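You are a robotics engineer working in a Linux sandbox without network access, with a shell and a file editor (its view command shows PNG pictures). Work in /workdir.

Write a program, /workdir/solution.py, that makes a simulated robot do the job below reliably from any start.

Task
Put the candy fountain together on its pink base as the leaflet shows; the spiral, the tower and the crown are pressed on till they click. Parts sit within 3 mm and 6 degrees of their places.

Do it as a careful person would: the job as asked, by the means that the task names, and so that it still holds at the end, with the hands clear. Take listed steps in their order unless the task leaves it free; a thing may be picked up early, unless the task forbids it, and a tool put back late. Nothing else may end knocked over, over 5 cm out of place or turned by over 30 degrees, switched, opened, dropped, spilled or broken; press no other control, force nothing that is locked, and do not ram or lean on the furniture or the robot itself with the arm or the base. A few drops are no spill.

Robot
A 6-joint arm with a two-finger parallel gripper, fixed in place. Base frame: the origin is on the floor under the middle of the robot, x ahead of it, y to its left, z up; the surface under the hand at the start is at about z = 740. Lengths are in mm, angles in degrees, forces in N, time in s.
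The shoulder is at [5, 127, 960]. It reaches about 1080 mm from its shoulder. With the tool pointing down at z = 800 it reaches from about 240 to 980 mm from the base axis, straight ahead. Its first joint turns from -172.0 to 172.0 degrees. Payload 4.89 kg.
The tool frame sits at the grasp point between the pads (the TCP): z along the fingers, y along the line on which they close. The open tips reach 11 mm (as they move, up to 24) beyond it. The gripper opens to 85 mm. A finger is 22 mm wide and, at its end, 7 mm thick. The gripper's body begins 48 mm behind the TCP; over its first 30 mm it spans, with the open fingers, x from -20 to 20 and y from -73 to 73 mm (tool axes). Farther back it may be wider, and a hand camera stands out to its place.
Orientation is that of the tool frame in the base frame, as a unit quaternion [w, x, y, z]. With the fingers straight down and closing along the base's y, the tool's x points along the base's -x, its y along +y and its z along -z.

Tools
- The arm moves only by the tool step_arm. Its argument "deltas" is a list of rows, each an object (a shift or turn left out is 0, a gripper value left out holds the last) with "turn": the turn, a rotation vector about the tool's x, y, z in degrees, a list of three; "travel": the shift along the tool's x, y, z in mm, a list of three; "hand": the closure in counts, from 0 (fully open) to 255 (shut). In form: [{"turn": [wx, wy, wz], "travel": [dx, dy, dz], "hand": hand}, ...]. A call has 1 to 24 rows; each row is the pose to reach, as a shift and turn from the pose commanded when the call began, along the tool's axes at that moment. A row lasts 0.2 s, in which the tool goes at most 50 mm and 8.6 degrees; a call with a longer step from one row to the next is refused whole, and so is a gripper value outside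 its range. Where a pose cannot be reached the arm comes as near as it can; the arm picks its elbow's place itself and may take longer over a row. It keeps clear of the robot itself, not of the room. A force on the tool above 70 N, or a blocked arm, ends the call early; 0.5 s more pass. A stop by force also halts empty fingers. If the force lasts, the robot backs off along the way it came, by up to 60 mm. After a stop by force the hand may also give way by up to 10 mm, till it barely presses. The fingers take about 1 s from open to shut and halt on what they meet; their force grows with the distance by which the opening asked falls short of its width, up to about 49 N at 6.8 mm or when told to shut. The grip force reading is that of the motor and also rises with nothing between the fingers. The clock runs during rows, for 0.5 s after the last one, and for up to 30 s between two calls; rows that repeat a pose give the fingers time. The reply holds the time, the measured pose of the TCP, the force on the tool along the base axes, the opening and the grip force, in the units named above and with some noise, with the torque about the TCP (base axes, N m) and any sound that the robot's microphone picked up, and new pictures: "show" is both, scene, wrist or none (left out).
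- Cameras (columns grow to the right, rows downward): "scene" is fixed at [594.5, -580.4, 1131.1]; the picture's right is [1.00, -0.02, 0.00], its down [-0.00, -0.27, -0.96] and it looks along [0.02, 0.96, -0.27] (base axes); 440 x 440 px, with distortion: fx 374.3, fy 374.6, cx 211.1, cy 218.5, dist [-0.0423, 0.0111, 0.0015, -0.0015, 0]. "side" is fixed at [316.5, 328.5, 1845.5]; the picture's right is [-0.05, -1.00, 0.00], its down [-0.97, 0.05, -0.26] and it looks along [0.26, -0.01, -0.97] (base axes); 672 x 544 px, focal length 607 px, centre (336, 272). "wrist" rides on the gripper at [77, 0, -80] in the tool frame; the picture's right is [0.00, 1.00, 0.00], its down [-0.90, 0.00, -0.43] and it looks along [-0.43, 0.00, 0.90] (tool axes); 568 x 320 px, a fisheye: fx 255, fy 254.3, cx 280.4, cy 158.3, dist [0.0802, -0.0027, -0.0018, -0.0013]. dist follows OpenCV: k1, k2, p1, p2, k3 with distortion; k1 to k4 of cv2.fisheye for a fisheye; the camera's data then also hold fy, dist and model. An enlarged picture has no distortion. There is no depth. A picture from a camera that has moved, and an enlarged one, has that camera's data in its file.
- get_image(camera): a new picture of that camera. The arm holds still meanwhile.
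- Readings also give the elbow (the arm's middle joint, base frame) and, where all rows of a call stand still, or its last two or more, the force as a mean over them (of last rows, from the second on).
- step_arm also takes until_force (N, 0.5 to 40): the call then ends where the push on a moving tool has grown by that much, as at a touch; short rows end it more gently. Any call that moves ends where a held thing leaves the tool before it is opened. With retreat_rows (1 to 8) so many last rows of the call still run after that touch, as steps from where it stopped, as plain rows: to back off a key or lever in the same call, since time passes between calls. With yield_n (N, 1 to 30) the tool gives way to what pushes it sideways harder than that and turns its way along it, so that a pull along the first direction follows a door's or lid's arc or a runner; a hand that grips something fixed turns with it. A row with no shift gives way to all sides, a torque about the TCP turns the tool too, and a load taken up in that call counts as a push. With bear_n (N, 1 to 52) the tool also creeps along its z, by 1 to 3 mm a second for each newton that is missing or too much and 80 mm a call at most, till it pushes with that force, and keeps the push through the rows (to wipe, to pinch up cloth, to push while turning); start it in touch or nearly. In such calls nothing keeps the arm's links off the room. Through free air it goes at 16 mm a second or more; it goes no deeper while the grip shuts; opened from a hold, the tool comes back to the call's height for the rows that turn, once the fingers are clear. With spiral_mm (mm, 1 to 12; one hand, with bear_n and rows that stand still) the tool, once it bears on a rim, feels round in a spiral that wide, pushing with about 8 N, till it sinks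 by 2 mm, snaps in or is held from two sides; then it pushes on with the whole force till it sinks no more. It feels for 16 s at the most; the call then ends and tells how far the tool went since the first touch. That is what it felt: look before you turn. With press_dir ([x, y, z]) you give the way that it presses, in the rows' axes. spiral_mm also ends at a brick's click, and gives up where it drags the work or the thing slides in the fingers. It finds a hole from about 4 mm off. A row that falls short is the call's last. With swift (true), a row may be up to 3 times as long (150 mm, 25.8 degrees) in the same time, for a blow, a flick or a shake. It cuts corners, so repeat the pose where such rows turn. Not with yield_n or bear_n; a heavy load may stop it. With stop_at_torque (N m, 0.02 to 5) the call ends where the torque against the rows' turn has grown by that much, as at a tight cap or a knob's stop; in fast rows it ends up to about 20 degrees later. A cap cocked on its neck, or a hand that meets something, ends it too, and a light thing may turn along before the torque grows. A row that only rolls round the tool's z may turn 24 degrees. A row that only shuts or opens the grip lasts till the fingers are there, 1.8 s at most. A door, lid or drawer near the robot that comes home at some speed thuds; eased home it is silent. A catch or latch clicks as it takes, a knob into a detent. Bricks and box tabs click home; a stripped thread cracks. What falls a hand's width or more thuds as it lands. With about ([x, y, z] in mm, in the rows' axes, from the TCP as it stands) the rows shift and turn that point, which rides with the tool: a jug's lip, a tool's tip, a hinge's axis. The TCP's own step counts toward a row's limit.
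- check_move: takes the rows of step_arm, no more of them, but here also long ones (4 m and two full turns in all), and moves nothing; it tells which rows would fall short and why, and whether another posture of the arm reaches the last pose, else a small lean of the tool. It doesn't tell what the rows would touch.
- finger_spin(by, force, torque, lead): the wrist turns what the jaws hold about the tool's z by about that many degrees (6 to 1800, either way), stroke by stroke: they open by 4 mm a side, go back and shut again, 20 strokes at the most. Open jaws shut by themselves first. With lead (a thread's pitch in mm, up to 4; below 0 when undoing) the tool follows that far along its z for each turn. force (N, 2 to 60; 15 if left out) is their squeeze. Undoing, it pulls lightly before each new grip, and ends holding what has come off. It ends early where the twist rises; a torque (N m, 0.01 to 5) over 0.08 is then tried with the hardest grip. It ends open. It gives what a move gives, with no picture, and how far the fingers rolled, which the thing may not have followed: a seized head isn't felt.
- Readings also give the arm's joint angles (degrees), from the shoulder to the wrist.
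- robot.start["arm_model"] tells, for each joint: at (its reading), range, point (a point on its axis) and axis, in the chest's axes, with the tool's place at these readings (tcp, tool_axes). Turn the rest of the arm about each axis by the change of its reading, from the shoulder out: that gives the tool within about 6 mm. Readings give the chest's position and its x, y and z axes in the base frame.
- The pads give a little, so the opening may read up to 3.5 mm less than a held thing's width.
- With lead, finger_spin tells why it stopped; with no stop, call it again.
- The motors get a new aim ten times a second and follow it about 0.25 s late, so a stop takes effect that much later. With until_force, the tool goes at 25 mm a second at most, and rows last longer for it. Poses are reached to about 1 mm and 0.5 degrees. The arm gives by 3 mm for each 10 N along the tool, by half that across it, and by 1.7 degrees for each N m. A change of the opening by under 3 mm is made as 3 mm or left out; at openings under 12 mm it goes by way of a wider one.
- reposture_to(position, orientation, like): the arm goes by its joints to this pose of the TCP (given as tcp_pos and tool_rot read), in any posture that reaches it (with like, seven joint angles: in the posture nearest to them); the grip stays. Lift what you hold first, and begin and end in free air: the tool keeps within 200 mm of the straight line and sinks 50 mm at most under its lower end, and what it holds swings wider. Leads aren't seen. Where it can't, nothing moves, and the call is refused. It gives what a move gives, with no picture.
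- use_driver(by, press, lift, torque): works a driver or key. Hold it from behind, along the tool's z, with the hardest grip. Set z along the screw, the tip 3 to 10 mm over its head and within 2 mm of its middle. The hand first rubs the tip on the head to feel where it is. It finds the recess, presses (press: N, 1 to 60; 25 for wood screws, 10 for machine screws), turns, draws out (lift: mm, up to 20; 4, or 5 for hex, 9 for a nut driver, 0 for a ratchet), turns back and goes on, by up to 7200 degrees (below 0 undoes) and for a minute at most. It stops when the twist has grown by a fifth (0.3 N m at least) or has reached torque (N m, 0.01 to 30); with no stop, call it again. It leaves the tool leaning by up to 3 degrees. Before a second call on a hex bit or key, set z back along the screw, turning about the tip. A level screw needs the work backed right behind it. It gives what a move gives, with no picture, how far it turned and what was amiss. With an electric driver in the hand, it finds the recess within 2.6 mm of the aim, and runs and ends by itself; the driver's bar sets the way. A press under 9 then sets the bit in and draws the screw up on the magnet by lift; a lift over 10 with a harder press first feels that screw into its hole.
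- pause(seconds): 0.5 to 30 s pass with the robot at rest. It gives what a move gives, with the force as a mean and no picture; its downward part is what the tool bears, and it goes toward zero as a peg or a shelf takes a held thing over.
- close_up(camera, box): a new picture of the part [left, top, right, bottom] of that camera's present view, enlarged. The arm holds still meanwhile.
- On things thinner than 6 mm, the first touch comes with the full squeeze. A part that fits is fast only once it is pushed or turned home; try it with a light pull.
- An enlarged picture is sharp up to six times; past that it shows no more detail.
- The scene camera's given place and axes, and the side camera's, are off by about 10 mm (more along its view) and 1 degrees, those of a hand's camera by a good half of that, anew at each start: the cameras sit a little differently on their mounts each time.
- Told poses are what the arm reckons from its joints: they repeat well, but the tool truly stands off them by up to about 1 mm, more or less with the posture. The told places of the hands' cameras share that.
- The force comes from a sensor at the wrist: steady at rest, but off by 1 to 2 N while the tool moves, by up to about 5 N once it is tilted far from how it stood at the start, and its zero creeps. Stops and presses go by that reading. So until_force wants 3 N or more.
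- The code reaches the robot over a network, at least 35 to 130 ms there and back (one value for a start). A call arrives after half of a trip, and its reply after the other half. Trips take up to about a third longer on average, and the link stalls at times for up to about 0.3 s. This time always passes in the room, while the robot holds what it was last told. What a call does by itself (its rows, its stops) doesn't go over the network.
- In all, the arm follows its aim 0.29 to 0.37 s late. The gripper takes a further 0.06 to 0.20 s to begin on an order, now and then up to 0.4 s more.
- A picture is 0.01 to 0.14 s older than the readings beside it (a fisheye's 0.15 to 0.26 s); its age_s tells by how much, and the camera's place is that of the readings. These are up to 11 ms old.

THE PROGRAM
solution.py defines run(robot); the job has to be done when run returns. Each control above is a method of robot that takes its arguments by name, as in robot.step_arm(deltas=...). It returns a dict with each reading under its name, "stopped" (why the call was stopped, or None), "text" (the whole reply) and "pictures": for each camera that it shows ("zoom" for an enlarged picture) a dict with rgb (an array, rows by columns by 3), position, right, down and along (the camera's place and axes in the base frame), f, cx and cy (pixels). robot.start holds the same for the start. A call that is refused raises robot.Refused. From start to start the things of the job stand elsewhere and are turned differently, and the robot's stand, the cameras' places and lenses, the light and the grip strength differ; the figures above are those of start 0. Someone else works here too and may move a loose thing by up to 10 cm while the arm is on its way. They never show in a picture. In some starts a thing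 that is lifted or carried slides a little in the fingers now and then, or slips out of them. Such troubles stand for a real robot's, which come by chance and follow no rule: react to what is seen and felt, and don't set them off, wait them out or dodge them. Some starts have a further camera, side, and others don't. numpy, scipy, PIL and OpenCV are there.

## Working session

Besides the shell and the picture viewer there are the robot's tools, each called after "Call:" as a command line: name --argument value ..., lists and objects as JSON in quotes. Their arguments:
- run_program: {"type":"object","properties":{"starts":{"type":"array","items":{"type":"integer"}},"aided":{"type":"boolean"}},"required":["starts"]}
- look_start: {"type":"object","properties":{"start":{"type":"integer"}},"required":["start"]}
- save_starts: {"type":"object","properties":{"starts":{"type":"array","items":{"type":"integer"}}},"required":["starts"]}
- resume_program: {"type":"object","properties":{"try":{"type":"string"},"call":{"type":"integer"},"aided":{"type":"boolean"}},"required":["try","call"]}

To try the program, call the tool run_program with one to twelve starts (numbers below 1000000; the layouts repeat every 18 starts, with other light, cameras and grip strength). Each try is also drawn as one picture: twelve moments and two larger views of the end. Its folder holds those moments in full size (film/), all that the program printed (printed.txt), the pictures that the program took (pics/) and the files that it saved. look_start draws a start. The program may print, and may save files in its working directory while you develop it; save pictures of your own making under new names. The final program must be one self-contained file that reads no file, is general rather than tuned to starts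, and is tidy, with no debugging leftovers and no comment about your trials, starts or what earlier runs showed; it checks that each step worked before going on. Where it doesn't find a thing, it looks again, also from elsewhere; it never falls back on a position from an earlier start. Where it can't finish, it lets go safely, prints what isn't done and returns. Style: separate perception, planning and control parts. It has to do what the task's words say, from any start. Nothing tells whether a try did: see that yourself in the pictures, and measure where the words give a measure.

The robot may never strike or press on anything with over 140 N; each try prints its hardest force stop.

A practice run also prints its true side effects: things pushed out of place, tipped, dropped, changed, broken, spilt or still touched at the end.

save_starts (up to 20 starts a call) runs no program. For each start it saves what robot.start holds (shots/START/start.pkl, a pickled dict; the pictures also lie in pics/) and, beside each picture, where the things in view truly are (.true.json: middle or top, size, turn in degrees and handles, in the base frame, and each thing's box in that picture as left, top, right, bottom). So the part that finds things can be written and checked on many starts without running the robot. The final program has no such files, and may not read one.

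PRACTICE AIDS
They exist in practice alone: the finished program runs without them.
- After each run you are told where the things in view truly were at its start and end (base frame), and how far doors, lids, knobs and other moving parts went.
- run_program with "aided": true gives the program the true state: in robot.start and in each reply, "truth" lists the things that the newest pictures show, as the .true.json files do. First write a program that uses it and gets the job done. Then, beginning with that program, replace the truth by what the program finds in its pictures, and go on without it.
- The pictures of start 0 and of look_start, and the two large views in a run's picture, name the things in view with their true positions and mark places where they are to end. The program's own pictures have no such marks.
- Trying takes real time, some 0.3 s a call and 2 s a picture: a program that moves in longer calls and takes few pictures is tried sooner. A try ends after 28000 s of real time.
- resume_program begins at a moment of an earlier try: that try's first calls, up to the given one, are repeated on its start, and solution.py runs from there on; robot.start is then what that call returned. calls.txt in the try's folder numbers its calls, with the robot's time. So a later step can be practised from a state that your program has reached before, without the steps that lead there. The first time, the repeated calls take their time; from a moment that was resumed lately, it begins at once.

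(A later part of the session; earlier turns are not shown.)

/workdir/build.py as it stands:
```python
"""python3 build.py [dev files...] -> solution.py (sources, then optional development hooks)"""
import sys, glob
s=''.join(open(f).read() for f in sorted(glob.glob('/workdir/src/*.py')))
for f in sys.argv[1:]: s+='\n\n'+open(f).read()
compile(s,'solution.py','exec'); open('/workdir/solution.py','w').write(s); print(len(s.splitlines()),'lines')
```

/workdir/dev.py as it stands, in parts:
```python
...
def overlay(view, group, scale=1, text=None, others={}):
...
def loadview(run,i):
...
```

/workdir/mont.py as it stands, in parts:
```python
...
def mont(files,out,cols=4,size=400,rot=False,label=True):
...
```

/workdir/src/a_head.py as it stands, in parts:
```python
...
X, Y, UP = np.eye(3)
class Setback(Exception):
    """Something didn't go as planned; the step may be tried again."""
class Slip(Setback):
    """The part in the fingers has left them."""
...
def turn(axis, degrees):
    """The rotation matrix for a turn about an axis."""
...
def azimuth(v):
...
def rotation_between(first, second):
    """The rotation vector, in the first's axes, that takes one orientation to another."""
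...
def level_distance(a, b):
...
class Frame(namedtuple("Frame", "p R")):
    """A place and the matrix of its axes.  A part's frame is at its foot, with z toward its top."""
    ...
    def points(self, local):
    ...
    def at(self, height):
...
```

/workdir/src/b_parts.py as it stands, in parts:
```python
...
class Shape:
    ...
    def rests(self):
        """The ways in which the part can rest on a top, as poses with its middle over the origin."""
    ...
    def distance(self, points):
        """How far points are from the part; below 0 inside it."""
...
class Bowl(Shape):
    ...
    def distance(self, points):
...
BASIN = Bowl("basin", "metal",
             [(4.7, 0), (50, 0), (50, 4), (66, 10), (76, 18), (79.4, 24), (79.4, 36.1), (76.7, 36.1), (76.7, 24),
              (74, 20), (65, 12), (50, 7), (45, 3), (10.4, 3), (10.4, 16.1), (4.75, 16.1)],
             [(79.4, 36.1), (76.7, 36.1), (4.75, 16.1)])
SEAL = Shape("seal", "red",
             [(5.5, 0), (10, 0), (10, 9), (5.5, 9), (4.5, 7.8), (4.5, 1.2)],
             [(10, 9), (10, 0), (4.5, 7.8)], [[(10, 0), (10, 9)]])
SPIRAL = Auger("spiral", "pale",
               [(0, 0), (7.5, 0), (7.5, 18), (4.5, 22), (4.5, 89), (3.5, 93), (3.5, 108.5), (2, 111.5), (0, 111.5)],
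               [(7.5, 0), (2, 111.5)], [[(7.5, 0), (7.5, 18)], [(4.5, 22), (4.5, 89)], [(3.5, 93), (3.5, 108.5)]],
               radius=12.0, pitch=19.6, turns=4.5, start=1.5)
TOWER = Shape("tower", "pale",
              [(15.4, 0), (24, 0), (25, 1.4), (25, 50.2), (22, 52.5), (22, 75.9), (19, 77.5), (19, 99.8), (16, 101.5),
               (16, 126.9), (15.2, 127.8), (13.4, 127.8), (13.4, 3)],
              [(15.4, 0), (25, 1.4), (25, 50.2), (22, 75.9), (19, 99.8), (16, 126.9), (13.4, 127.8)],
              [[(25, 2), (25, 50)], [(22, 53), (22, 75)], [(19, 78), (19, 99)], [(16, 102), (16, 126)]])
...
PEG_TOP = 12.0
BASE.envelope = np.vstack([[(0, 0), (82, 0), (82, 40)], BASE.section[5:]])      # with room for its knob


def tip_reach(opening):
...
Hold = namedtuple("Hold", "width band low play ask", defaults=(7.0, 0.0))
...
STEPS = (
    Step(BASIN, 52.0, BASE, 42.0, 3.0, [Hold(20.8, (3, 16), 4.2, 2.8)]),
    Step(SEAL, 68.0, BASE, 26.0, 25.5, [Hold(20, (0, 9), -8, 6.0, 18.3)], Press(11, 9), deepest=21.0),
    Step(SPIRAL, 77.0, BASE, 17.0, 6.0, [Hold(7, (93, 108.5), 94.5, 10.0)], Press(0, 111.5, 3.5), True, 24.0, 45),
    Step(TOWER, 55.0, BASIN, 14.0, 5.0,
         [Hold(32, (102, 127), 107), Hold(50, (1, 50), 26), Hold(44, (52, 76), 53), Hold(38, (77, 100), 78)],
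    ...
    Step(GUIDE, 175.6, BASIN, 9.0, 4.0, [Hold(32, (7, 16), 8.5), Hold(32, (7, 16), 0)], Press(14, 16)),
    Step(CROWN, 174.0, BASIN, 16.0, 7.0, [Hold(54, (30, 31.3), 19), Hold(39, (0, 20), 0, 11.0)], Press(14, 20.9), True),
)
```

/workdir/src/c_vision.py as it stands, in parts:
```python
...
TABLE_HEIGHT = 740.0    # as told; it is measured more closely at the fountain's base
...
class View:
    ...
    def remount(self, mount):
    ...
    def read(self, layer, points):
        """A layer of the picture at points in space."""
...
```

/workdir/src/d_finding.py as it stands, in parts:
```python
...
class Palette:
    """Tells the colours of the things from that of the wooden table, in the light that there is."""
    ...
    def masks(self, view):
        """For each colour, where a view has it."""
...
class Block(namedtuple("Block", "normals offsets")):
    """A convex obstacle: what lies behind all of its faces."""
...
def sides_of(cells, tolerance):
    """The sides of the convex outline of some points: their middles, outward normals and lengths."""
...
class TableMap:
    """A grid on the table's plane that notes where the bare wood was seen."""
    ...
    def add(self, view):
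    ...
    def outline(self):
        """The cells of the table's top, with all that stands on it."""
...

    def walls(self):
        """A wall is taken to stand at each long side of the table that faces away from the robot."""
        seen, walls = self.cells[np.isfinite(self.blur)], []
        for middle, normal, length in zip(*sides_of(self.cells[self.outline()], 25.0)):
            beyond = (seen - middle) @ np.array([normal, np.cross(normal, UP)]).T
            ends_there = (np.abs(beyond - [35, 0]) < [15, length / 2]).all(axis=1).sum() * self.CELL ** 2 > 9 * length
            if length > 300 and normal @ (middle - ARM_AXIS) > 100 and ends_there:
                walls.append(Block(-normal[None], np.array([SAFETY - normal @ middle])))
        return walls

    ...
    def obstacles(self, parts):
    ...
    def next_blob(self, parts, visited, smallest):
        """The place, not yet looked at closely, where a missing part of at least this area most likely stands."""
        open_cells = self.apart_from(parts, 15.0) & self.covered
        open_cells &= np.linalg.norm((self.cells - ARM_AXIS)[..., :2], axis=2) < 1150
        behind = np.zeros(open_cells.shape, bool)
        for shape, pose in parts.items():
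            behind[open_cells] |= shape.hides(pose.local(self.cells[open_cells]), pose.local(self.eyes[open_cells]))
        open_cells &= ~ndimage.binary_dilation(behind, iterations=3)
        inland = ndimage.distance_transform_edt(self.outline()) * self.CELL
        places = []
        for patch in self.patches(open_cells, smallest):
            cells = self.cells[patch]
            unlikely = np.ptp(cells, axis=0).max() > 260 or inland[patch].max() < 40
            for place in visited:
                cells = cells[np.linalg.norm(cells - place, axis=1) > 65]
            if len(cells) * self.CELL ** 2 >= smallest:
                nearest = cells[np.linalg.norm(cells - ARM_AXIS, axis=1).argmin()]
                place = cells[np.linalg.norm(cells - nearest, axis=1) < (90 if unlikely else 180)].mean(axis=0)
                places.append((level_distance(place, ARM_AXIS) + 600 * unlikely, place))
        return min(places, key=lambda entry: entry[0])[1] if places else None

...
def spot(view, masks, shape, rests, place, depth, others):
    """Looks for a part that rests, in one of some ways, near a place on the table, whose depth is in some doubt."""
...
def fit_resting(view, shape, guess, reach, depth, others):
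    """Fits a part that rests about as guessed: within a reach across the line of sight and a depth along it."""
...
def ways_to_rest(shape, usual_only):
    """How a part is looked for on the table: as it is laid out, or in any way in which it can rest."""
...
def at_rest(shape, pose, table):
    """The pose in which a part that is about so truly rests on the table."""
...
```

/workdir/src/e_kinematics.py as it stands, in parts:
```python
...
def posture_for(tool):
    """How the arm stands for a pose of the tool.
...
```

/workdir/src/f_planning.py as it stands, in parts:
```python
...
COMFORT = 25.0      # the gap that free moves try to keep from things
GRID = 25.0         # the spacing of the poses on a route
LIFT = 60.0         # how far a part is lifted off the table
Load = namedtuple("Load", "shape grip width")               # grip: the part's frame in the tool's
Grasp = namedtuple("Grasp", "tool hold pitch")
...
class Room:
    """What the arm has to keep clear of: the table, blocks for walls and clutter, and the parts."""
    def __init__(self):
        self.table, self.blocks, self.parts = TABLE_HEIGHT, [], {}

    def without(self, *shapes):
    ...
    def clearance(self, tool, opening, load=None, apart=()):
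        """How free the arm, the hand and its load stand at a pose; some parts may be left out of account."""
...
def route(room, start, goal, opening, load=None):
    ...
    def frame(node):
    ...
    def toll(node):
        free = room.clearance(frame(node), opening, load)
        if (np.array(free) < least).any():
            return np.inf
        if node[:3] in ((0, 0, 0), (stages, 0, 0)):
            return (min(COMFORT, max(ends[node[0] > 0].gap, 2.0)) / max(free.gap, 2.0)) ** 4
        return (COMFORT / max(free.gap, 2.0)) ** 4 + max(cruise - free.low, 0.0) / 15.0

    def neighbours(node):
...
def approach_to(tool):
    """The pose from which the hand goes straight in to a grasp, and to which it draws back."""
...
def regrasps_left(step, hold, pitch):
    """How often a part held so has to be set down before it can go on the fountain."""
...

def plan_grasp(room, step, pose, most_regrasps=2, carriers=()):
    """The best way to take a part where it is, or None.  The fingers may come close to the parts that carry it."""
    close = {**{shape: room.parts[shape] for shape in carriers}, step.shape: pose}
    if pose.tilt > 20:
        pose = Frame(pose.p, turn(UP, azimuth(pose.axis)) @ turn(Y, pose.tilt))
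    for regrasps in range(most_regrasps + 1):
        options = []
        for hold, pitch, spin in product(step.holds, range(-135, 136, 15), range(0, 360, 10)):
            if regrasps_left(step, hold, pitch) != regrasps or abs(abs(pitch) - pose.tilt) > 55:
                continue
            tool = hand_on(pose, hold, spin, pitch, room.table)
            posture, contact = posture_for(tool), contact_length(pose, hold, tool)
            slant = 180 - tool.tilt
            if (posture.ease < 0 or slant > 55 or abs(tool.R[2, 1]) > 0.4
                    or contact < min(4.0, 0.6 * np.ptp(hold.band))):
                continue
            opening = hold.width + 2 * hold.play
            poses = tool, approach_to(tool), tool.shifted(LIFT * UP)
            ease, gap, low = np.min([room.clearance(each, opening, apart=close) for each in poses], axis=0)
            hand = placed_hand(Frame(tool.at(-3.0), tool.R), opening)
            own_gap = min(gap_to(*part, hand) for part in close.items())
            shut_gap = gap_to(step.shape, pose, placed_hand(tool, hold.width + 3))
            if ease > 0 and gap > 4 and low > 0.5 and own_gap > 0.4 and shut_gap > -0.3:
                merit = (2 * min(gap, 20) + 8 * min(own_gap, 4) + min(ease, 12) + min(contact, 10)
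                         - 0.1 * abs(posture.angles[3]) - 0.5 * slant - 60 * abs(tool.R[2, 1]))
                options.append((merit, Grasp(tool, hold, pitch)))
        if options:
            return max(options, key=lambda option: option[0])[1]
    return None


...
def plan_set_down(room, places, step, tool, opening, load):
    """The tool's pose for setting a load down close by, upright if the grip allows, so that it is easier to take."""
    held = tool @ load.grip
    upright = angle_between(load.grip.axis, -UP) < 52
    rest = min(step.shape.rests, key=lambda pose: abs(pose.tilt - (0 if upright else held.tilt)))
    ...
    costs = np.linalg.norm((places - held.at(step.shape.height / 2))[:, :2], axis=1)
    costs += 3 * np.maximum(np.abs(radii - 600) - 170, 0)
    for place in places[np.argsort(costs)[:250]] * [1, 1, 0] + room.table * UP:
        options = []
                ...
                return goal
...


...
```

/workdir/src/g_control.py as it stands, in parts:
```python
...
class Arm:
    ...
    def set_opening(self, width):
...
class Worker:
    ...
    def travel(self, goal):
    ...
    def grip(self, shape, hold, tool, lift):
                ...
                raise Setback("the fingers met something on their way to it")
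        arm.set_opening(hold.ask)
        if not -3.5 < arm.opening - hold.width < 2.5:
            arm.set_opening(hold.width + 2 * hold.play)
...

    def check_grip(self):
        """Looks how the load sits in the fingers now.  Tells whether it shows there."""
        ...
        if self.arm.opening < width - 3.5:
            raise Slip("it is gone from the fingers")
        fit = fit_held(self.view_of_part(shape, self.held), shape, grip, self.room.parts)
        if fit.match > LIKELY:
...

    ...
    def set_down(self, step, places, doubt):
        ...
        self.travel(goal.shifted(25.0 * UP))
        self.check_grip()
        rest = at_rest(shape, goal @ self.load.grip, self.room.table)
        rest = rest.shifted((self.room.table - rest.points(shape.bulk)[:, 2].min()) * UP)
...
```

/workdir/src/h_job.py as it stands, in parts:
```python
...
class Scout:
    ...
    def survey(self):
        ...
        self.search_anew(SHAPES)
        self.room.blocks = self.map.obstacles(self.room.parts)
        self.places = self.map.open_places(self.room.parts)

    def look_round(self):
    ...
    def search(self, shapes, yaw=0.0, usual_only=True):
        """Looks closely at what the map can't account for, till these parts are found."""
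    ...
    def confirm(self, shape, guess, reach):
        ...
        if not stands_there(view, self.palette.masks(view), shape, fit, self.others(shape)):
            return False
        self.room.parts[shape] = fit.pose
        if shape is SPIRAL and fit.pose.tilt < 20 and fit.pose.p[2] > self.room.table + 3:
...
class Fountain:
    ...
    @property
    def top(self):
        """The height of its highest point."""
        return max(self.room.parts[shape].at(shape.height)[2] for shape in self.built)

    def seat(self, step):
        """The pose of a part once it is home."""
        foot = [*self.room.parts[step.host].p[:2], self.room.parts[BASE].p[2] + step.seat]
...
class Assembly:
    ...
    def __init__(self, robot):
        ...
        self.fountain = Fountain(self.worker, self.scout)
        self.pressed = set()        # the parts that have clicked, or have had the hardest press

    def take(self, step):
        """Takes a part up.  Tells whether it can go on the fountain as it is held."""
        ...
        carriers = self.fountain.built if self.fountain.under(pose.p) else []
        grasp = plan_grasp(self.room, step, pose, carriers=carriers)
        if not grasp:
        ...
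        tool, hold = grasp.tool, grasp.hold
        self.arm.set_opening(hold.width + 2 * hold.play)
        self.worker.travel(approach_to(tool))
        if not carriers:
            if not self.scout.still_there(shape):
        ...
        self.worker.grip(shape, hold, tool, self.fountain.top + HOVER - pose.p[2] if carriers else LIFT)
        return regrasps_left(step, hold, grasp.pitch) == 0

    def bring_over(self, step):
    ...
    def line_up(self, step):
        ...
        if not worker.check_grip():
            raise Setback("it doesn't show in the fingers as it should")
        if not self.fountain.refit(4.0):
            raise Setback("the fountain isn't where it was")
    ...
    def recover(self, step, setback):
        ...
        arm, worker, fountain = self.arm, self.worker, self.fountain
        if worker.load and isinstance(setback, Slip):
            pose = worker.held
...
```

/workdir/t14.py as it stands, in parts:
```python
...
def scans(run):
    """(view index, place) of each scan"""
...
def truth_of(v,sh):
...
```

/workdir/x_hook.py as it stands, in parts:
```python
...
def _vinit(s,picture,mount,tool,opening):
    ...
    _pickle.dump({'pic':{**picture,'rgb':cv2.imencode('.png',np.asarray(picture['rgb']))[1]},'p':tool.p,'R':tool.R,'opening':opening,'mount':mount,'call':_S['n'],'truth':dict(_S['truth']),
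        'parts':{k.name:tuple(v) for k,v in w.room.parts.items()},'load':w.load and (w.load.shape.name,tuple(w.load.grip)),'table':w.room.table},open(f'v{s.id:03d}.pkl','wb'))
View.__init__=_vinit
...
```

```bash
cd /workdir && python3 - <<'E'
def sub(p,*pairs):
    s=open(p).read()
    for a,b in pairs:
        assert s.count(a)==1,(p,a,s.count(a))
        s=s.replace(a,b)
    open(p,'w').write(s)
sub('src/b_parts.py',
 ("[Hold(54, (30, 31.3), 19), Hold(39, (0, 20), 0, 11.0)]","[Hold(54, (30, 31.3), 19)]"),
 ("      # with room for its knob\n","      # with room for its knob\nSEAL.rests = SEAL.rests[:2]                                                     # it is the same either way up\n"))
sub('src/d_finding.py',
 ("cells = cells[np.linalg.norm(cells - place, axis=1) > 65]","cells = cells[np.linalg.norm(cells - place, axis=1) > 90]"),
 ("""                place = cells[np.linalg.norm(cells - nearest, axis=1) < (90 if unlikely else 180)].mean(axis=0)
""","""                middle = cells[np.linalg.norm(cells - nearest, axis=1) < (90 if unlikely else 180)].mean(axis=0)
                place = cells[np.linalg.norm(cells - middle, axis=1).argmin()]
"""),
 ("""    def walls(self):""","""    def top(self):
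        \"\"\"The table's outline, as a block without a top or a bottom.\"\"\"
        middles, normals, _ = sides_of(self.cells[self.outline()], 25.0)
        return Block(normals, (normals * middles).sum(axis=1))

    def walls(self):"""),
 ("""        inland = ndimage.distance_transform_edt(self.outline()) * self.CELL
        places = []
""","""        top, places = self.top(), []
"""),
 ("inland[patch].max() < 40","top.distance(cells).min() > -40"))
sub('src/f_planning.py',
 ("LIFT = 60.0         # how far a part is lifted off the table\n","LIFT = 40.0         # how far a part is lifted off the table\nINLAND = 200.0      # how far from the table's edges a load is best kept\n"),
 ("""        self.table, self.blocks, self.parts = TABLE_HEIGHT, [], {}
""","""        self.table, self.top, self.blocks, self.parts = TABLE_HEIGHT, None, [], {}

    def brink(self, points):
        \"\"\"By how much points are nearer to the table's edges than a load should be.\"\"\"
        return np.maximum(self.top.distance(points) + INLAND, 0.0)
"""),
 ("""        return (COMFORT / max(free.gap, 2.0)) ** 4 + max(cruise - free.low, 0.0) / 15.0
""","""        risk = room.brink((frame(node) @ load.grip).p[None])[0] / 40.0 if load else 0.0
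        return (COMFORT / max(free.gap, 2.0)) ** 4 + max(cruise - free.low, 0.0) / 15.0 + risk
"""),
 ("""    costs += 3 * np.maximum(np.abs(radii - 600) - 170, 0)
""","""    costs += 3 * np.maximum(np.abs(radii - 600) - 170, 0) + 3 * room.brink(places)
"""),
 ('''def plan_grasp(room, step, pose, most_regrasps=2, carriers=()):
    """The best way to take a part where it is, or None.  The fingers may come close to the parts that carry it."""''',
  '''def plan_grasp(room, step, pose, most_regrasps=2, carriers=(), failed=()):
    """The best way to take a part where it is, or None.

    The fingers may come close to the parts that carry it.  A way that has failed twice isn't tried again.
    """'''),
 ("""            opening = hold.width + 2 * hold.play
            poses =""","""            failures = sum(np.linalg.norm(rotation_between(tool.R, other.R)) < 14 for other in failed)
            opening = hold.width + 2 * hold.play
            poses ="""),
 ("shut_gap > -0.3:","shut_gap > -0.3 and failures < 2:"),
 ("- 0.5 * slant - 60 * abs(tool.R[2, 1]))","- 0.5 * slant - 60 * abs(tool.R[2, 1]) - 15 * failures)"))
sub('src/g_control.py',
 ("""        arm.set_opening(hold.ask)
        if not -3.5 < arm.opening - hold.width < 2.5:""","""        with suppress(Slip):        # a soft part that settles between the pads is told as lost
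            arm.set_opening(hold.ask)
        if not -4.5 < arm.opening - hold.width < 2.5:"""),
 ("""            raise Slip("it is gone from the fingers")
""","""            return False
"""),
 ("""        self.check_grip()
        rest =""","""        if not self.check_grip() and arm.opening < self.load.width - 3.5:
            raise Slip("it is gone from the fingers")
        rest ="""))
sub('src/h_job.py',
 ("""            self.room.blocks = self.map.obstacles(self.room.parts)

""","""            self.room.top, self.room.blocks = self.map.top(), self.map.obstacles(self.room.parts)

"""),
 ("""        self.pressed = set()        # the parts that have clicked, or have had the hardest press
""","""        self.pressed = set()        # the parts that have clicked, or have had the hardest press
        self.failed = []            # the tool's poses at which the present part couldn't be taken
"""),
 ("plan_grasp(self.room, step, pose, carriers=carriers)","plan_grasp(self.room, step, pose, carriers=carriers, failed=self.failed)"),
 ("""        self.arm.set_opening(hold.width + 2 * hold.play)
        self.worker.travel(approach_to(tool))
""","""        self.failed.append(tool)
        self.arm.set_opening(hold.width + 2 * hold.play)
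        self.worker.travel(approach_to(tool))
"""),
 ("""        return regrasps_left(step, hold, grasp.pitch) == 0
""","""        self.failed.clear()
        return regrasps_left(step, hold, grasp.pitch) == 0
"""),
 ("if worker.load and isinstance(setback, Slip):","if worker.load and isinstance(setback, Slip) and not worker.check_grip():"),
 ("""            raise Setback("it doesn't show in the fingers as it should")
""","""            raise Setback("it doesn't show in the fingers as it should")
"""))
s=open('x_hook.py').read()
s=s.replace("'table':w.room.table}","'table':w.room.table,'blocks':[tuple(b) for b in w.room.blocks],'top':w.room.top and tuple(w.room.top)}")
open('x_hook.py','w').write(s)
s=open('dev.py').read()
s+='''def roomof(v):
    r=Room(); r.table=v.d['table']; r.parts=dict(v.parts); r.blocks=[Block(*b) for b in v.d.get('blocks',[])]; r.top=v.d.get('top') and Block(*v.d['top']); return r
def sub(p,*pairs):
    s=open(p).read()
    for a,b in pairs:
        assert s.count(a)==1,(p,a,s.count(a))
        s=s.replace(a,b)
    open(p,'w').write(s)
'''
open('dev.py','w').write(s)
E
cat > ed.py <<'E'
def sub(p,*pairs):
    s=open(p).read()
    for a,b in pairs:
        assert s.count(a)==1,(p,a,s.count(a))
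        s=s.replace(a,b)
    open(p,'w').write(s)
E
cat > t17.py <<'E'
from t14 import *
run='021_start188'
pal=Palette([loadview(run,i) for i in (1,2,3)]); ims=[]
for i,place in scans(run)[:40]:
    if level_distance(place,[469,909])<120 and i>18:
        v=loadview(run,i); f=spot(v,pal.masks(v),TOWER,ways_to_rest(TOWER,True),place*[1,1,0]+v.d['table']*UP,0.0,{k:p for k,p in v.parts.items() if k is not TOWER})
        print(i,place,f and (f.match,f.pose.at(64),f.pose.tilt)); ims.append(overlay(v,{TOWER:f.pose} if f else {}))
mont(ims[:3],'view/a.png',3,500)
for run,i in (('021_start181',58),('021_start181',59),('021_start181',61),('021_start185',64),('021_start194',63)):
    v=loadview(run,i); f=fit_resting(v,TOWER,at_rest(TOWER,Frame(v.parts[TOWER].p,turn(UP,azimuth(v.parts[TOWER].axis))@turn(Y,90)),v.d['table']),6,0,{k:p for k,p in v.parts.items() if k is not TOWER}); print(run,i,f.match,f.pose.tilt,f.pose.at(64)-truth_of(v,TOWER)['centre'])
E
python3 t17.py
```

```text
34 [462.8 936.9 740. ] (0.7667315729529318, array([468.96, 908.65, 764.97]), 89.93571960376208)
35 [487.1 933.5 740. ] (0.777438977063168, array([468.66, 909.12, 765.1 ]), 89.90004612165599)
36 [474.2 921.3 740. ] (0.7957897073884821, array([468.51, 908.24, 764.12]), 89.9774314437273)
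37 [462.2 908.8 740. ] (0.7830094854616358, array([468.49, 908.34, 764.24]), 90.04765433387881)
56 [467.8 929.6 740. ] (0.8083269577708345, array([468.87, 909.18, 764.8 ]), 89.72520448403135)
57 [456.3 935.7 740. ] (0.8103245484709601, array([468.63, 909.22, 764.43]), 89.81693816695365)
58 [463.  935.9 740. ] (0.8072176140300727, array([468.67, 909.11, 764.54]), 89.83735551008463)
59 [459.4 931.3 740. ] (0.8130937389147326, array([468.46, 908.96, 763.84]), 89.85004372627715)
60 [462.2 935.2 740. ] (0.8100396347666459, array([468.6 , 909.06, 764.43]), 89.78027486003013)
61 [462.2 935.2 740. ] (0.8100888759131499, array([468.63, 909.08, 764.43]), 89.80917037667058)
62 [461.2 934.5 740. ] (0.8047694323992065, array([468.45, 909.22, 764.34]), 89.77991212264429)
63 [461.2 934.5 740. ] (0.8180986017032276, array([468.66, 909.1 , 764.42]), 89.79923488423533)
92 [478.2 922.9 740. ] (0.7540666932717941, array([468.92, 908.73, 765.01]), 89.90734249232881)
021_start181 58 0.8630543314214508 90.37895868033023 [0.87 0.49 1.27]
021_start181 59 0.8947811270956962 90.16477126251414 [ 1.06  0.8  -0.17]
021_start181 61 0.6409096932563199 90.12621148897585 [1.46 0.24 0.4 ]
021_start185 64 0.8257425981208362 90.02595879928919 [ 0.42  1.21 -0.58]
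021_start194 63 0.8985016805347753 90.13324562329753 [-0.52 -0.57 -1.47]
```

```bash
cd /workdir && cat > t18.py <<'E'
from t14 import *
def remap(run,n):
    last=loadview(run,n); pal=Palette([loadview(run,i) for i in (1,2,3)]); M=TableMap(pal)
    for i in [1,2,3,4,5,6]+[i for i,_ in scans(run) if i<=n]:
        v=loadview(run,i); v.remount(last.d['mount']); M.add(v)
    r=roomof(last); return r,M
if __name__=='__main__':
    r,M=remap('021_start188',37)
    r.parts[TOWER]=Frame(np.array([469,909,740.]),turn(UP,53+180))@TOWER.rests[1]
    v=loadview('021_start188',37); r.parts[TOWER]=spot(v,M.palette.masks(v),TOWER,ways_to_rest(TOWER,True),np.array([462,908,r.table]),0.,{}).pose
    r.blocks=M.obstacles(r.parts); r.top=M.top(); print(r.parts[TOWER].p,r.parts[TOWER].axis)
    for b in r.blocks: print(len(b.offsets),b.normals[0],b.distance(r.parts[TOWER].points(TOWER.bulk)).min())
    del r.parts[BASIN],r.parts[SPIRAL]
    g=plan_grasp(r,STEPS[3],r.parts[TOWER]); print(g and (g.hold,g.pitch,posture_for(g.tool).angles,posture_for(g.tool).ease,r.clearance(g.tool,g.hold.width+14,apart=[TOWER])))
E
python3 t18.py; python3 -c "
from mont import mont
mont(['view/a.png'],'view/b.png',1,1200)"
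```

```text
[430.3  856.93 764.36] [ 0.6  0.8 -0. ]
1 [-0.91  0.4  -0.  ] 1207.3385429318419
1 [-0.71 -0.71  0.  ] 186.71566863428097
1 [ 0.71 -0.7  -0.  ] 95.90660303898358
6 [ 0.97  0.24 -0.  ] 56.413970187687426
7 [ 0.71  0.71 -0.  ] 924.9011014808057
5 [-0.76  0.65  0.  ] 1291.149007097954
(Hold(width=50, band=(1, 50), low=26, play=7.0, ask=0.0), -105, array([ 58.55, -14.88,  91.33,   4.98]), np.float64(13.166123755175704), Clearance(ease=np.float64(13.166123755175704), gap=np.float64(38.087014836946224), low=np.float64(14.755502261053152)))
```

View /workdir/view/a.png

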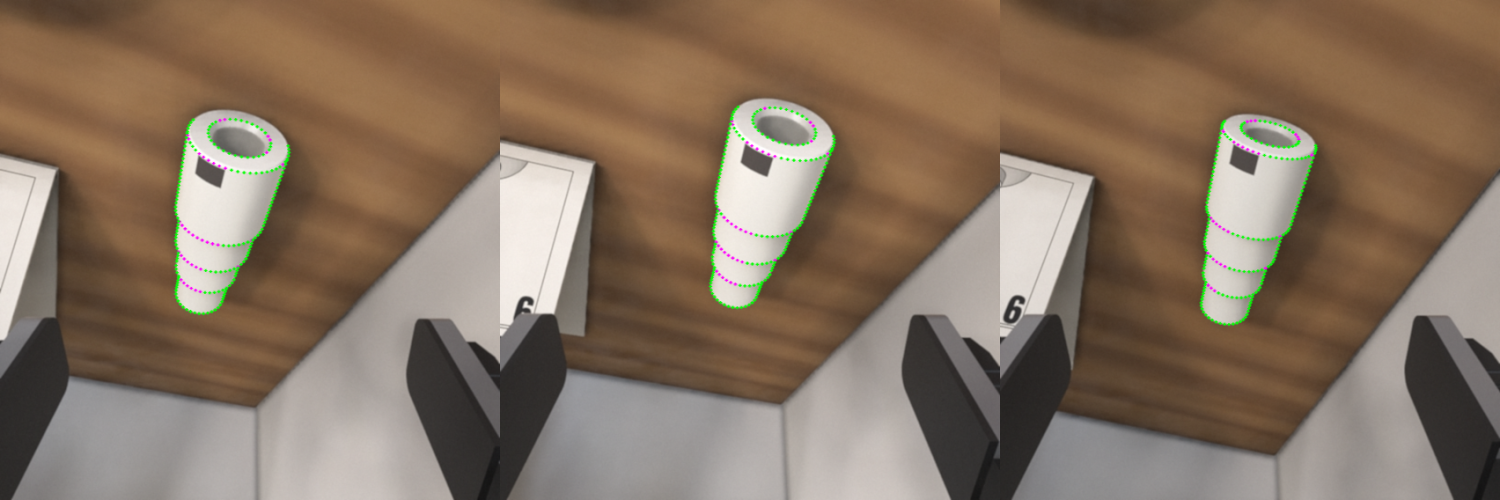

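```bash
cd /workdir && python3 build.py x_hook.py
```

```text
1916 lines
```

Call:
run_program --starts '[193,194,185,188,181,183,200,215,202,204]' --aided true

```text
start 193: the program ran to its end; ended at 543 s after 314 calls; force stops 0; side effects: none; picture: runs/022_start193/film.png
truly, at the start (base frame, mm): fountain base middle [397.0, -468.0, 787.0], turned 135.0 degrees; fountain basin middle [577.0, -356.0, 758.0], turned -146.0 degrees; spindle seal middle [470.0, -538.0, 744.0], turned 24.0 degrees; large tier middle [346.0, -630.0, 756.0], turned -132.0 degrees; medium tier middle [195.0, -512.0, 754.0], turned -9.0 degrees; small tier middle [166.0, -724.0, 753.0], turned -69.0 degrees; spiral guide middle [302.0, -340.0, 748.0], turned 68.0 degrees; spiral feeder middle [463.0, -223.0, 808.0], turned -161.0 degrees; fountain tower middle [872.0, -370.0, 765.0], turned -149.0 degrees; fountain crown middle [274.0, -761.0, 756.0], turned -63.0 degrees; drying peg middle [463.0, -223.0, 753.0], turned -161.0 degrees
truly, at the end (base frame, mm): fountain base middle [397.0, -468.0, 787.0], turned 135.0 degrees; fountain basin middle [394.0, -472.0, 810.0], turned -161.0 degrees; spindle seal middle [395.0, -471.0, 813.0], turned 14.0 degrees; large tier middle [394.0, -472.0, 841.0], turned -118.0 degrees; medium tier middle [394.0, -471.0, 869.0], turned 7.0 degrees; small tier middle [394.0, -472.0, 894.0], turned -39.0 degrees; spiral guide middle [394.0, -472.0, 924.0], turned 68.0 degrees; spiral feeder middle [394.0, -471.0, 873.0], turned 169.0 degrees; fountain tower middle [394.0, -472.0, 859.0], turned 127.0 degrees; fountain crown middle [394.0, -472.0, 930.0], turned -48.0 degrees; drying peg middle [463.0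, -223.0, 753.0], turned -161.0 degrees; leaflet middle [647.0, -656.0, 873.0], turned -138.0 degrees
The fountain is put together.

start 194: the program ran to its end; ended at 658 s after 362 calls; force stops 0; side effects: none; picture: runs/022_start194/film.png
truly, at the start (base frame, mm): fountain base middle [791.0, -169.0, 787.0], turned 0.0 degrees; fountain basin middle [1072.0, 217.0, 758.0], turned 169.0 degrees; spindle seal middle [778.0, 0.0, 744.0], turned -173.0 degrees; large tier middle [954.0, -206.0, 756.0], turned -114.0 degrees; medium tier middle [743.0, -418.0, 754.0], turned -21.0 degrees; small tier middle [864.0, -382.0, 753.0], turned -94.0 degrees; spiral guide middle [682.0, -210.0, 748.0], turned -39.0 degrees; spiral feeder middle [831.0, 272.0, 808.0], turned -83.0 degrees; fountain tower middle [867.0, -1.0, 765.0], turned 111.0 degrees; fountain crown middle [964.0, -434.0, 756.0], turned 144.0 degrees
truly, at the end (base frame, mm): fountain base middle [791.0, -169.0, 787.0], turned 0.0 degrees; fountain basin middle [790.0, -165.0, 810.0], turned 137.0 degrees; spindle seal middle [791.0, -165.0, 813.0], turned 172.0 degrees; large tier middle [790.0, -164.0, 841.0], turned -145.0 degrees; medium tier middle [789.0, -165.0, 869.0], turned -7.0 degrees; small tier middle [790.0, -165.0, 894.0], turned -79.0 degrees; spiral guide middle [790.0, -165.0, 924.0], turned -54.0 degrees; spiral feeder middle [791.0, -165.0, 873.0], turned -114.0 degrees; fountain tower middle [790.0, -165.0, 859.0], turned 84.0 degrees; fountain crown middle [790.0, -165.0, 930.0], turned -116.0 degrees
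Basin: something is in its way on the table.
Tower: it slipped out of the fingers.
Crown: the fingers didn't close on it.
The fountain is put together.

start 185: the program ran to its end; ended at 703 s after 393 calls; force stops 0; side effects: none; picture: runs/022_start185/film.png
truly, at the start (base frame, mm): fountain base middle [585.0, 429.0, 787.0], turned -64.0 degrees; fountain basin middle [458.0, 796.0, 758.0], turned -135.0 degrees; spindle seal middle [403.0, 474.0, 744.0], turned -52.0 degrees; large tier middle [748.0, 343.0, 756.0], turned 145.0 degrees; medium tier middle [654.0, 223.0, 754.0], turned -117.0 degrees; small tier middle [688.0, 593.0, 753.0], turned 50.0 degrees; spiral guide middle [890.0, 256.0, 748.0], turned 124.0 degrees; spiral feeder middle [364.0, 650.0, 808.0], turned -22.0 degrees; fountain tower middle [462.0, 598.0, 765.0], turned 44.0 degrees; fountain crown middle [971.0, 414.0, 756.0], turned 59.0 degrees
truly, at the end (base frame, mm): fountain base middle [585.0, 429.0, 787.0], turned -64.0 degrees; fountain basin middle [588.0, 430.0, 810.0], turned -158.0 degrees; spindle seal middle [590.0, 431.0, 813.0], turned -53.0 degrees; large tier middle [589.0, 431.0, 841.0], turned 159.0 degrees; medium tier middle [588.0, 430.0, 869.0], turned -99.0 degrees; small tier middle [589.0, 430.0, 894.0], turned 50.0 degrees; spiral guide middle [588.0, 431.0, 924.0], turned 138.0 degrees; spiral feeder middle [589.0, 431.0, 873.0], turned -52.0 degrees; fountain tower middle [588.0, 430.0, 859.0], turned 156.0 degrees; fountain crown middle [588.0, 430.0, 930.0], turned 61.0 degrees; drying peg middle [364.0, 650.0, 753.0], turned -22.0 degrees
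Seal: it slipped out of the fingers.
Seal: it slipped out of the fingers.
Tower: it slipped out of the fingers.
Tower: it slipped out of the fingers.
The fountain is put together.

start 188: the program ran to its end; ended at 545 s after 313 calls; force stops 0; side effects: none; picture: runs/022_start188/film.png
truly, at the start (base frame, mm): fountain base middle [591.0, 537.0, 787.0], turned -137.0 degrees; fountain basin middle [458.0, 674.0, 758.0], turned -61.0 degrees; spindle seal middle [646.0, 681.0, 744.0], turned -146.0 degrees; large tier middle [754.0, 476.0, 756.0], turned -42.0 degrees; medium tier middle [668.0, 358.0, 754.0], turned 70.0 degrees; small tier middle [790.0, 235.0, 753.0], turned -147.0 degrees; spiral guide middle [536.0, 328.0, 748.0], turned -121.0 degrees; spiral feeder middle [302.0, 611.0, 808.0], turned -32.0 degrees; fountain tower middle [469.0, 909.0, 765.0], turned 53.0 degrees; fountain crown middle [895.0, 270.0, 756.0], turned 107.0 degrees
truly, at the end (base frame, mm): fountain base middle [591.0, 537.0, 787.0], turned -137.0 degrees; fountain basin middle [594.0, 534.0, 810.0], turned -61.0 degrees; spindle seal middle [595.0, 534.0, 813.0], turned -146.0 degrees; large tier middle [594.0, 534.0, 841.0], turned -43.0 degrees; medium tier middle [595.0, 533.0, 869.0], turned 85.0 degrees; small tier middle [594.0, 534.0, 894.0], turned -117.0 degrees; spiral guide middle [594.0, 534.0, 924.0], turned -106.0 degrees; spiral feeder middle [594.0, 534.0, 873.0], turned -47.0 degrees; fountain tower middle [594.0, 534.0, 859.0], turned -118.0 degrees; fountain crown middle [594.0, 534.0, 930.0], turned 136.0 degrees; leaflet middle [763.0, 783.0, 873.0], turned -41.0 degrees; drying peg middle [302.0, 611.0,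 753.0], turned -32.0 degrees
Tower: it slipped out of the fingers.
The fountain is put together.

start 181: the program ran to its end; ended at 499 s after 288 calls; force stops 0; side effects: none; picture: runs/022_start181/film.png
truly, at the start (base frame, mm): fountain base middle [601.0, 565.0, 787.0], turned 60.0 degrees; fountain basin middle [457.0, 689.0, 758.0], turned -51.0 degrees; spindle seal middle [363.0, 591.0, 744.0], turned -167.0 degrees; large tier middle [750.0, 461.0, 756.0], turned -45.0 degrees; medium tier middle [489.0, 439.0, 754.0], turned 128.0 degrees; small tier middle [702.0, 346.0, 753.0], turned 45.0 degrees; spiral guide middle [638.0, 266.0, 748.0], turned -9.0 degrees; spiral feeder middle [287.0, 748.0, 808.0], turned -46.0 degrees; fountain tower middle [371.0, 520.0, 765.0], turned 170.0 degrees; fountain crown middle [818.0, 181.0, 756.0], turned 63.0 degrees
truly, at the end (base frame, mm): fountain base middle [601.0, 565.0, 787.0], turned 60.0 degrees; fountain basin middle [598.0, 567.0, 810.0], turned -66.0 degrees; spindle seal middle [598.0, 568.0, 813.0], turned 162.0 degrees; large tier middle [599.0, 567.0, 841.0], turned -30.0 degrees; medium tier middle [598.0, 567.0, 869.0], turned 128.0 degrees; small tier middle [599.0, 567.0, 894.0], turned 60.0 degrees; spiral guide middle [598.0, 567.0, 924.0], turned 23.0 degrees; spiral feeder middle [598.0, 567.0, 873.0], turned -76.0 degrees; fountain tower middle [598.0, 567.0, 859.0], turned 145.0 degrees; fountain crown middle [598.0, 567.0, 930.0], turned 92.0 degrees; leaflet middle [866.0, 664.0, 873.0], turned -39.0 degrees
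The fountain is put together.

start 183: the program ran to its end; ended at 520 s after 299 calls; force stops 0; side effects: none; picture: runs/022_start183/film.png
truly, at the start (base frame, mm): fountain base middle [572.0, 510.0, 787.0], turned -47.0 degrees; fountain basin middle [343.0, 561.0, 758.0], turned -50.0 degrees; spindle seal middle [410.0, 401.0, 744.0], turned 57.0 degrees; large tier middle [703.0, 387.0, 756.0], turned -44.0 degrees; medium tier middle [592.0, 288.0, 754.0], turned -74.0 degrees; small tier middle [781.0, 237.0, 753.0], turned -49.0 degrees; spiral guide middle [648.0, 163.0, 748.0], turned 167.0 degrees; spiral feeder middle [310.0, 752.0, 808.0], turned -44.0 degrees; fountain tower middle [445.0, 788.0, 765.0], turned -154.0 degrees; fountain crown middle [834.0, 316.0, 756.0], turned -27.0 degrees; drying peg middle [310.0, 752.0, 753.0], turned -44.0 degrees
truly, at the end (base frame, mm): fountain base middle [572.0, 510.0, 787.0], turned -47.0 degrees; fountain basin middle [575.0, 512.0, 810.0], turned -111.0 degrees; spindle seal middle [575.0, 513.0, 813.0], turned 57.0 degrees; large tier middle [575.0, 511.0, 841.0], turned -29.0 degrees; medium tier middle [575.0, 511.0, 869.0], turned -59.0 degrees; small tier middle [575.0, 512.0, 894.0], turned -18.0 degrees; spiral guide middle [575.0, 512.0, 924.0], turned -165.0 degrees; spiral feeder middle [575.0, 512.0, 873.0], turned -74.0 degrees; fountain tower middle [575.0, 512.0, 859.0], turned -176.0 degrees; fountain crown middle [575.0, 512.0, 930.0], turned 2.0 degrees; leaflet middle [765.0, 697.0, 873.0], turned -56.0 degrees
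Basin: the fingers met something on their way to it.
The fountain is put together.

start 200: the program ran to its end; ended at 587 s after 323 calls; force stops 0; side effects: none; picture: runs/022_start200/film.png
truly, at the start (base frame, mm): fountain base middle [560.0, 558.0, 787.0], turned -134.0 degrees; fountain basin middle [414.0, 707.0, 758.0], turned -44.0 degrees; spindle seal middle [327.0, 580.0, 744.0], turned -34.0 degrees; large tier middle [892.0, 364.0, 756.0], turned 148.0 degrees; medium tier middle [482.0, 398.0, 754.0], turned 147.0 degrees; small tier middle [658.0, 239.0, 753.0], turned -136.0 degrees; spiral guide middle [751.0, 442.0, 748.0], turned -23.0 degrees; spiral feeder middle [245.0, 740.0, 808.0], turned -38.0 degrees; fountain tower middle [419.0, 902.0, 765.0], turned 144.0 degrees; fountain crown middle [580.0, 320.0, 756.0], turned -93.0 degrees
truly, at the end (base frame, mm): fountain base middle [560.0, 558.0, 787.0], turned -134.0 degrees; fountain basin middle [563.0, 556.0, 810.0], turned -75.0 degrees; spindle seal middle [563.0, 555.0, 813.0], turned -48.0 degrees; large tier middle [563.0, 557.0, 841.0], turned 162.0 degrees; medium tier middle [562.0, 557.0, 869.0], turned 162.0 degrees; small tier middle [562.0, 556.0, 894.0], turned -106.0 degrees; spiral guide middle [563.0, 556.0, 924.0], turned -9.0 degrees; spiral feeder middle [563.0, 555.0, 873.0], turned -69.0 degrees; fountain tower middle [563.0, 556.0, 859.0], turned 178.0 degrees; fountain crown middle [563.0, 556.0, 930.0], turned -78.0 degrees; leaflet middle [702.0, 720.0, 873.0], turned -46.0 degrees
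Basin: it slipped out of the fingers.
The fountain is put together.

start 215: the program ran to its end; ended at 609 s after 345 calls; force stops 0; side effects: none; picture: runs/022_start215/film.png
truly, at the start (base frame, mm): fountain base middle [630.0, 530.0, 787.0], turned -41.0 degrees; fountain basin middle [522.0, 663.0, 758.0], turned -47.0 degrees; spindle seal middle [733.0, 582.0, 744.0], turned 59.0 degrees; large tier middle [820.0, 446.0, 756.0], turned -24.0 degrees; medium tier middle [669.0, 318.0, 754.0], turned -50.0 degrees; small tier middle [924.0, 341.0, 753.0], turned 7.0 degrees; spiral guide middle [510.0, 431.0, 748.0], turned -10.0 degrees; spiral feeder middle [401.0, 767.0, 808.0], turned -33.0 degrees; fountain tower middle [487.0, 858.0, 765.0], turned -162.0 degrees; fountain crown middle [742.0, 213.0, 756.0], turned 89.0 degrees
truly, at the end (base frame, mm): fountain base middle [630.0, 530.0, 787.0], turned -41.0 degrees; fountain basin middle [633.0, 533.0, 810.0], turned -62.0 degrees; spindle seal middle [633.0, 533.0, 813.0], turned -17.0 degrees; large tier middle [633.0, 533.0, 841.0], turned -3.0 degrees; medium tier middle [634.0, 533.0, 869.0], turned -30.0 degrees; small tier middle [633.0, 532.0, 894.0], turned 22.0 degrees; spiral guide middle [633.0, 533.0, 924.0], turned -11.0 degrees; spiral feeder middle [633.0, 533.0, 873.0], turned -63.0 degrees; fountain tower middle [633.0, 533.0, 859.0], turned -155.0 degrees; fountain crown middle [633.0, 533.0, 930.0], turned 119.0 degrees; leaflet middle [896.0, 721.0, 873.0], turned -38.0 degrees
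Seal: it is no longer where it was.
Seal: it is no longer where it was.
Seal: it is no longer where it was.
Tower: it slipped out of the fingers.
Medium tier: it slipped out of the fingers.
The fountain is put together.

start 202: the program ran to its end; ended at 613 s after 345 calls; force stops 0; side effects: none; picture: runs/022_start202/film.png
truly, at the start (base frame, mm): fountain base middle [442.0, 394.0, 787.0], turned -165.0 degrees; fountain basin middle [385.0, 605.0, 758.0], turned -45.0 degrees; spindle seal middle [555.0, 676.0, 744.0], turned -149.0 degrees; large tier middle [757.0, 380.0, 756.0], turned -66.0 degrees; medium tier middle [560.0, 267.0, 754.0], turned -140.0 degrees; small tier middle [853.0, 280.0, 753.0], turned 137.0 degrees; spiral guide middle [640.0, 192.0, 748.0], turned -106.0 degrees; spiral feeder middle [222.0, 643.0, 808.0], turned -67.0 degrees; fountain tower middle [278.0, 788.0, 765.0], turned -107.0 degrees; fountain crown middle [621.0, 526.0, 756.0], turned -28.0 degrees; drying peg middle [222.0, 643.0, 753.0], turned -67.0 degrees
truly, at the end (base frame, mm): fountain base middle [442.0, 394.0, 787.0], turned -165.0 degrees; fountain basin middle [444.0, 391.0, 810.0], turned -60.0 degrees; spindle seal middle [444.0, 391.0, 813.0], turned -163.0 degrees; large tier middle [445.0, 391.0, 841.0], turned -50.0 degrees; medium tier middle [444.0, 391.0, 869.0], turned -124.0 degrees; small tier middle [444.0, 390.0, 894.0], turned 149.0 degrees; spiral guide middle [444.0, 391.0, 924.0], turned -76.0 degrees; spiral feeder middle [443.0, 390.0, 873.0], turned -97.0 degrees; fountain tower middle [444.0, 391.0, 859.0], turned -89.0 degrees; fountain crown middle [444.0, 391.0, 930.0], turned -28.0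 degrees
Tower: it is no longer where it was.
Tower: it slipped out of the fingers.
The fountain is put together.

start 204: the program ran to its end; ended at 574 s after 318 calls; force stops 0; side effects: none; picture: runs/022_start204/film.png
truly, at the start (base frame, mm): fountain base middle [699.0, 408.0, 787.0], turned -135.0 degrees; fountain basin middle [465.0, 454.0, 758.0], turned -165.0 degrees; spindle seal middle [747.0, 502.0, 744.0], turned 8.0 degrees; large tier middle [877.0, 304.0, 756.0], turned -110.0 degrees; medium tier middle [705.0, 180.0, 754.0], turned -31.0 degrees; small tier middle [806.0, 19.0, 753.0], turned 158.0 degrees; spiral guide middle [953.0, 183.0, 748.0], turned 167.0 degrees; spiral feeder middle [390.0, 655.0, 808.0], turned -6.0 degrees; fountain tower middle [641.0, 562.0, 765.0], turned -111.0 degrees; fountain crown middle [576.0, 269.0, 756.0], turned 34.0 degrees
truly, at the end (base frame, mm): fountain base middle [699.0, 408.0, 787.0], turned -135.0 degrees; fountain basin middle [702.0, 405.0, 810.0], turned -173.0 degrees; spindle seal middle [703.0, 405.0, 813.0], turned 37.0 degrees; large tier middle [703.0, 405.0, 841.0], turned -96.0 degrees; medium tier middle [703.0, 406.0, 869.0], turned -16.0 degrees; small tier middle [702.0, 405.0, 894.0], turned -172.0 degrees; spiral guide middle [702.0, 405.0, 924.0], turned -178.0 degrees; spiral feeder middle [702.0, 405.0, 873.0], turned -36.0 degrees; fountain tower middle [702.0, 405.0, 859.0], turned 156.0 degrees; fountain crown middle [702.0, 405.0, 930.0], turned 49.0 degrees; leaflet middle [845.0, 623.0, 873.0], turned -44.0 degrees
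Seal: it is no longer where it was.
The fountain is put together.
```

```bash
cd /workdir
cat > summ.py <<'E'
"""python3 summ.py prefix [-v] : snaps, threading, setbacks of each run"""
import sys,glob,re
for d in sorted(glob.glob(f'runs/{sys.argv[1]}*')):
    L=open(d+'/log.txt').read().split('\n'); step=None; snaps=[]; goals={}; sb=[]; thuds=[]; forces={}
    for i,l in enumerate(L):
        m=re.search(r'\] do (.*)',l)
        if m: step=m[1].split()[0]
        m=re.search(r"'bear_n': ([\d.]+)",l)
        if m: forces[step]=m[1]
        if 'heard' in l:
            h=re.search(r'heard: ([^|]*)',l)[1]
            (thuds if 'thud' in h else snaps).append(f"{step}:{h}@{m[1] if m else '-'}")
        if ' goal ' in l: goals[step]=goals.get(step,0)+1
        if 'SETBACK' in l: sb.append(f"{i}:{step}:{l.split('SETBACK in ')[1][:42]}")
        if 'Traceback' in l: sb.append('CRASH')
    print(d[5:],' '.join(snaps),thuds or '',{k:v for k,v in goals.items() if v>1} or '',L[-2][12:] if len(L)>1 else '')
    for s in sb: print('     ',s)
E
python3 summ.py 022
```

```text
022_start181 spiral:snap@24.0 tower:snap@26.0 crown:snap@26    real time 763 cpu 31 views 98
022_start183 spiral:snap@24.0 tower:snap@26.0 crown:snap@36    real time 833 cpu 35 views 102
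      33:basin:take the fingers met something on their wa
022_start185 spiral:snap@24.0 tower:snap@36 crown:snap@16    real time 1007 cpu 51 views 129
      51:seal:take it slipped out of the fingers
      70:seal:take it slipped out of the fingers
      131:tower:take it slipped out of the fingers
      173:tower:press_home it slipped out of the fingers
022_start188 spiral:snap@24.0 tower:snap@36 crown:snap@36    real time 856 cpu 39 views 102
      125:tower:press_home it slipped out of the fingers
022_start193 spiral:snap@24.0 tower:snap@36 crown:snap@16    real time 850 cpu 43 views 103
022_start194 spiral:snap@24.0 tower:snap@36 crown:snap@36    real time 1014 cpu 52 views 114
      34:basin:set_down something is in its way on the ta
      131:tower:press_home it slipped out of the fingers
      218:crown:take the fingers didn't close on it
022_start200 spiral:snap@24.0 tower:snap@26.0 crown:snap@36    real time 895 cpu 45 views 106
      36:basin:take it slipped out of the fingers
022_start202 spiral:snap@36 tower:snap@36 crown:snap@26    real time 936 cpu 48 views 112
      100:tower:take it is no longer where it was
      123:tower:put_on it slipped out of the fingers
022_start204 spiral:snap@24.0 tower:snap@26.0 crown:snap@26    real time 879 cpu 42 views 106
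      52:seal:take it is no longer where it was
022_start215 spiral:snap@24.0 tower:snap@36 crown:snap@26    real time 956 cpu 39 views 112
      48:seal:take it is no longer where it was
      57:seal:take it is no longer where it was
      65:seal:take it is no longer where it was
      143:tower:press_home it slipped out of the fingers
      174:medium:put_on it slipped out of the fingers
```

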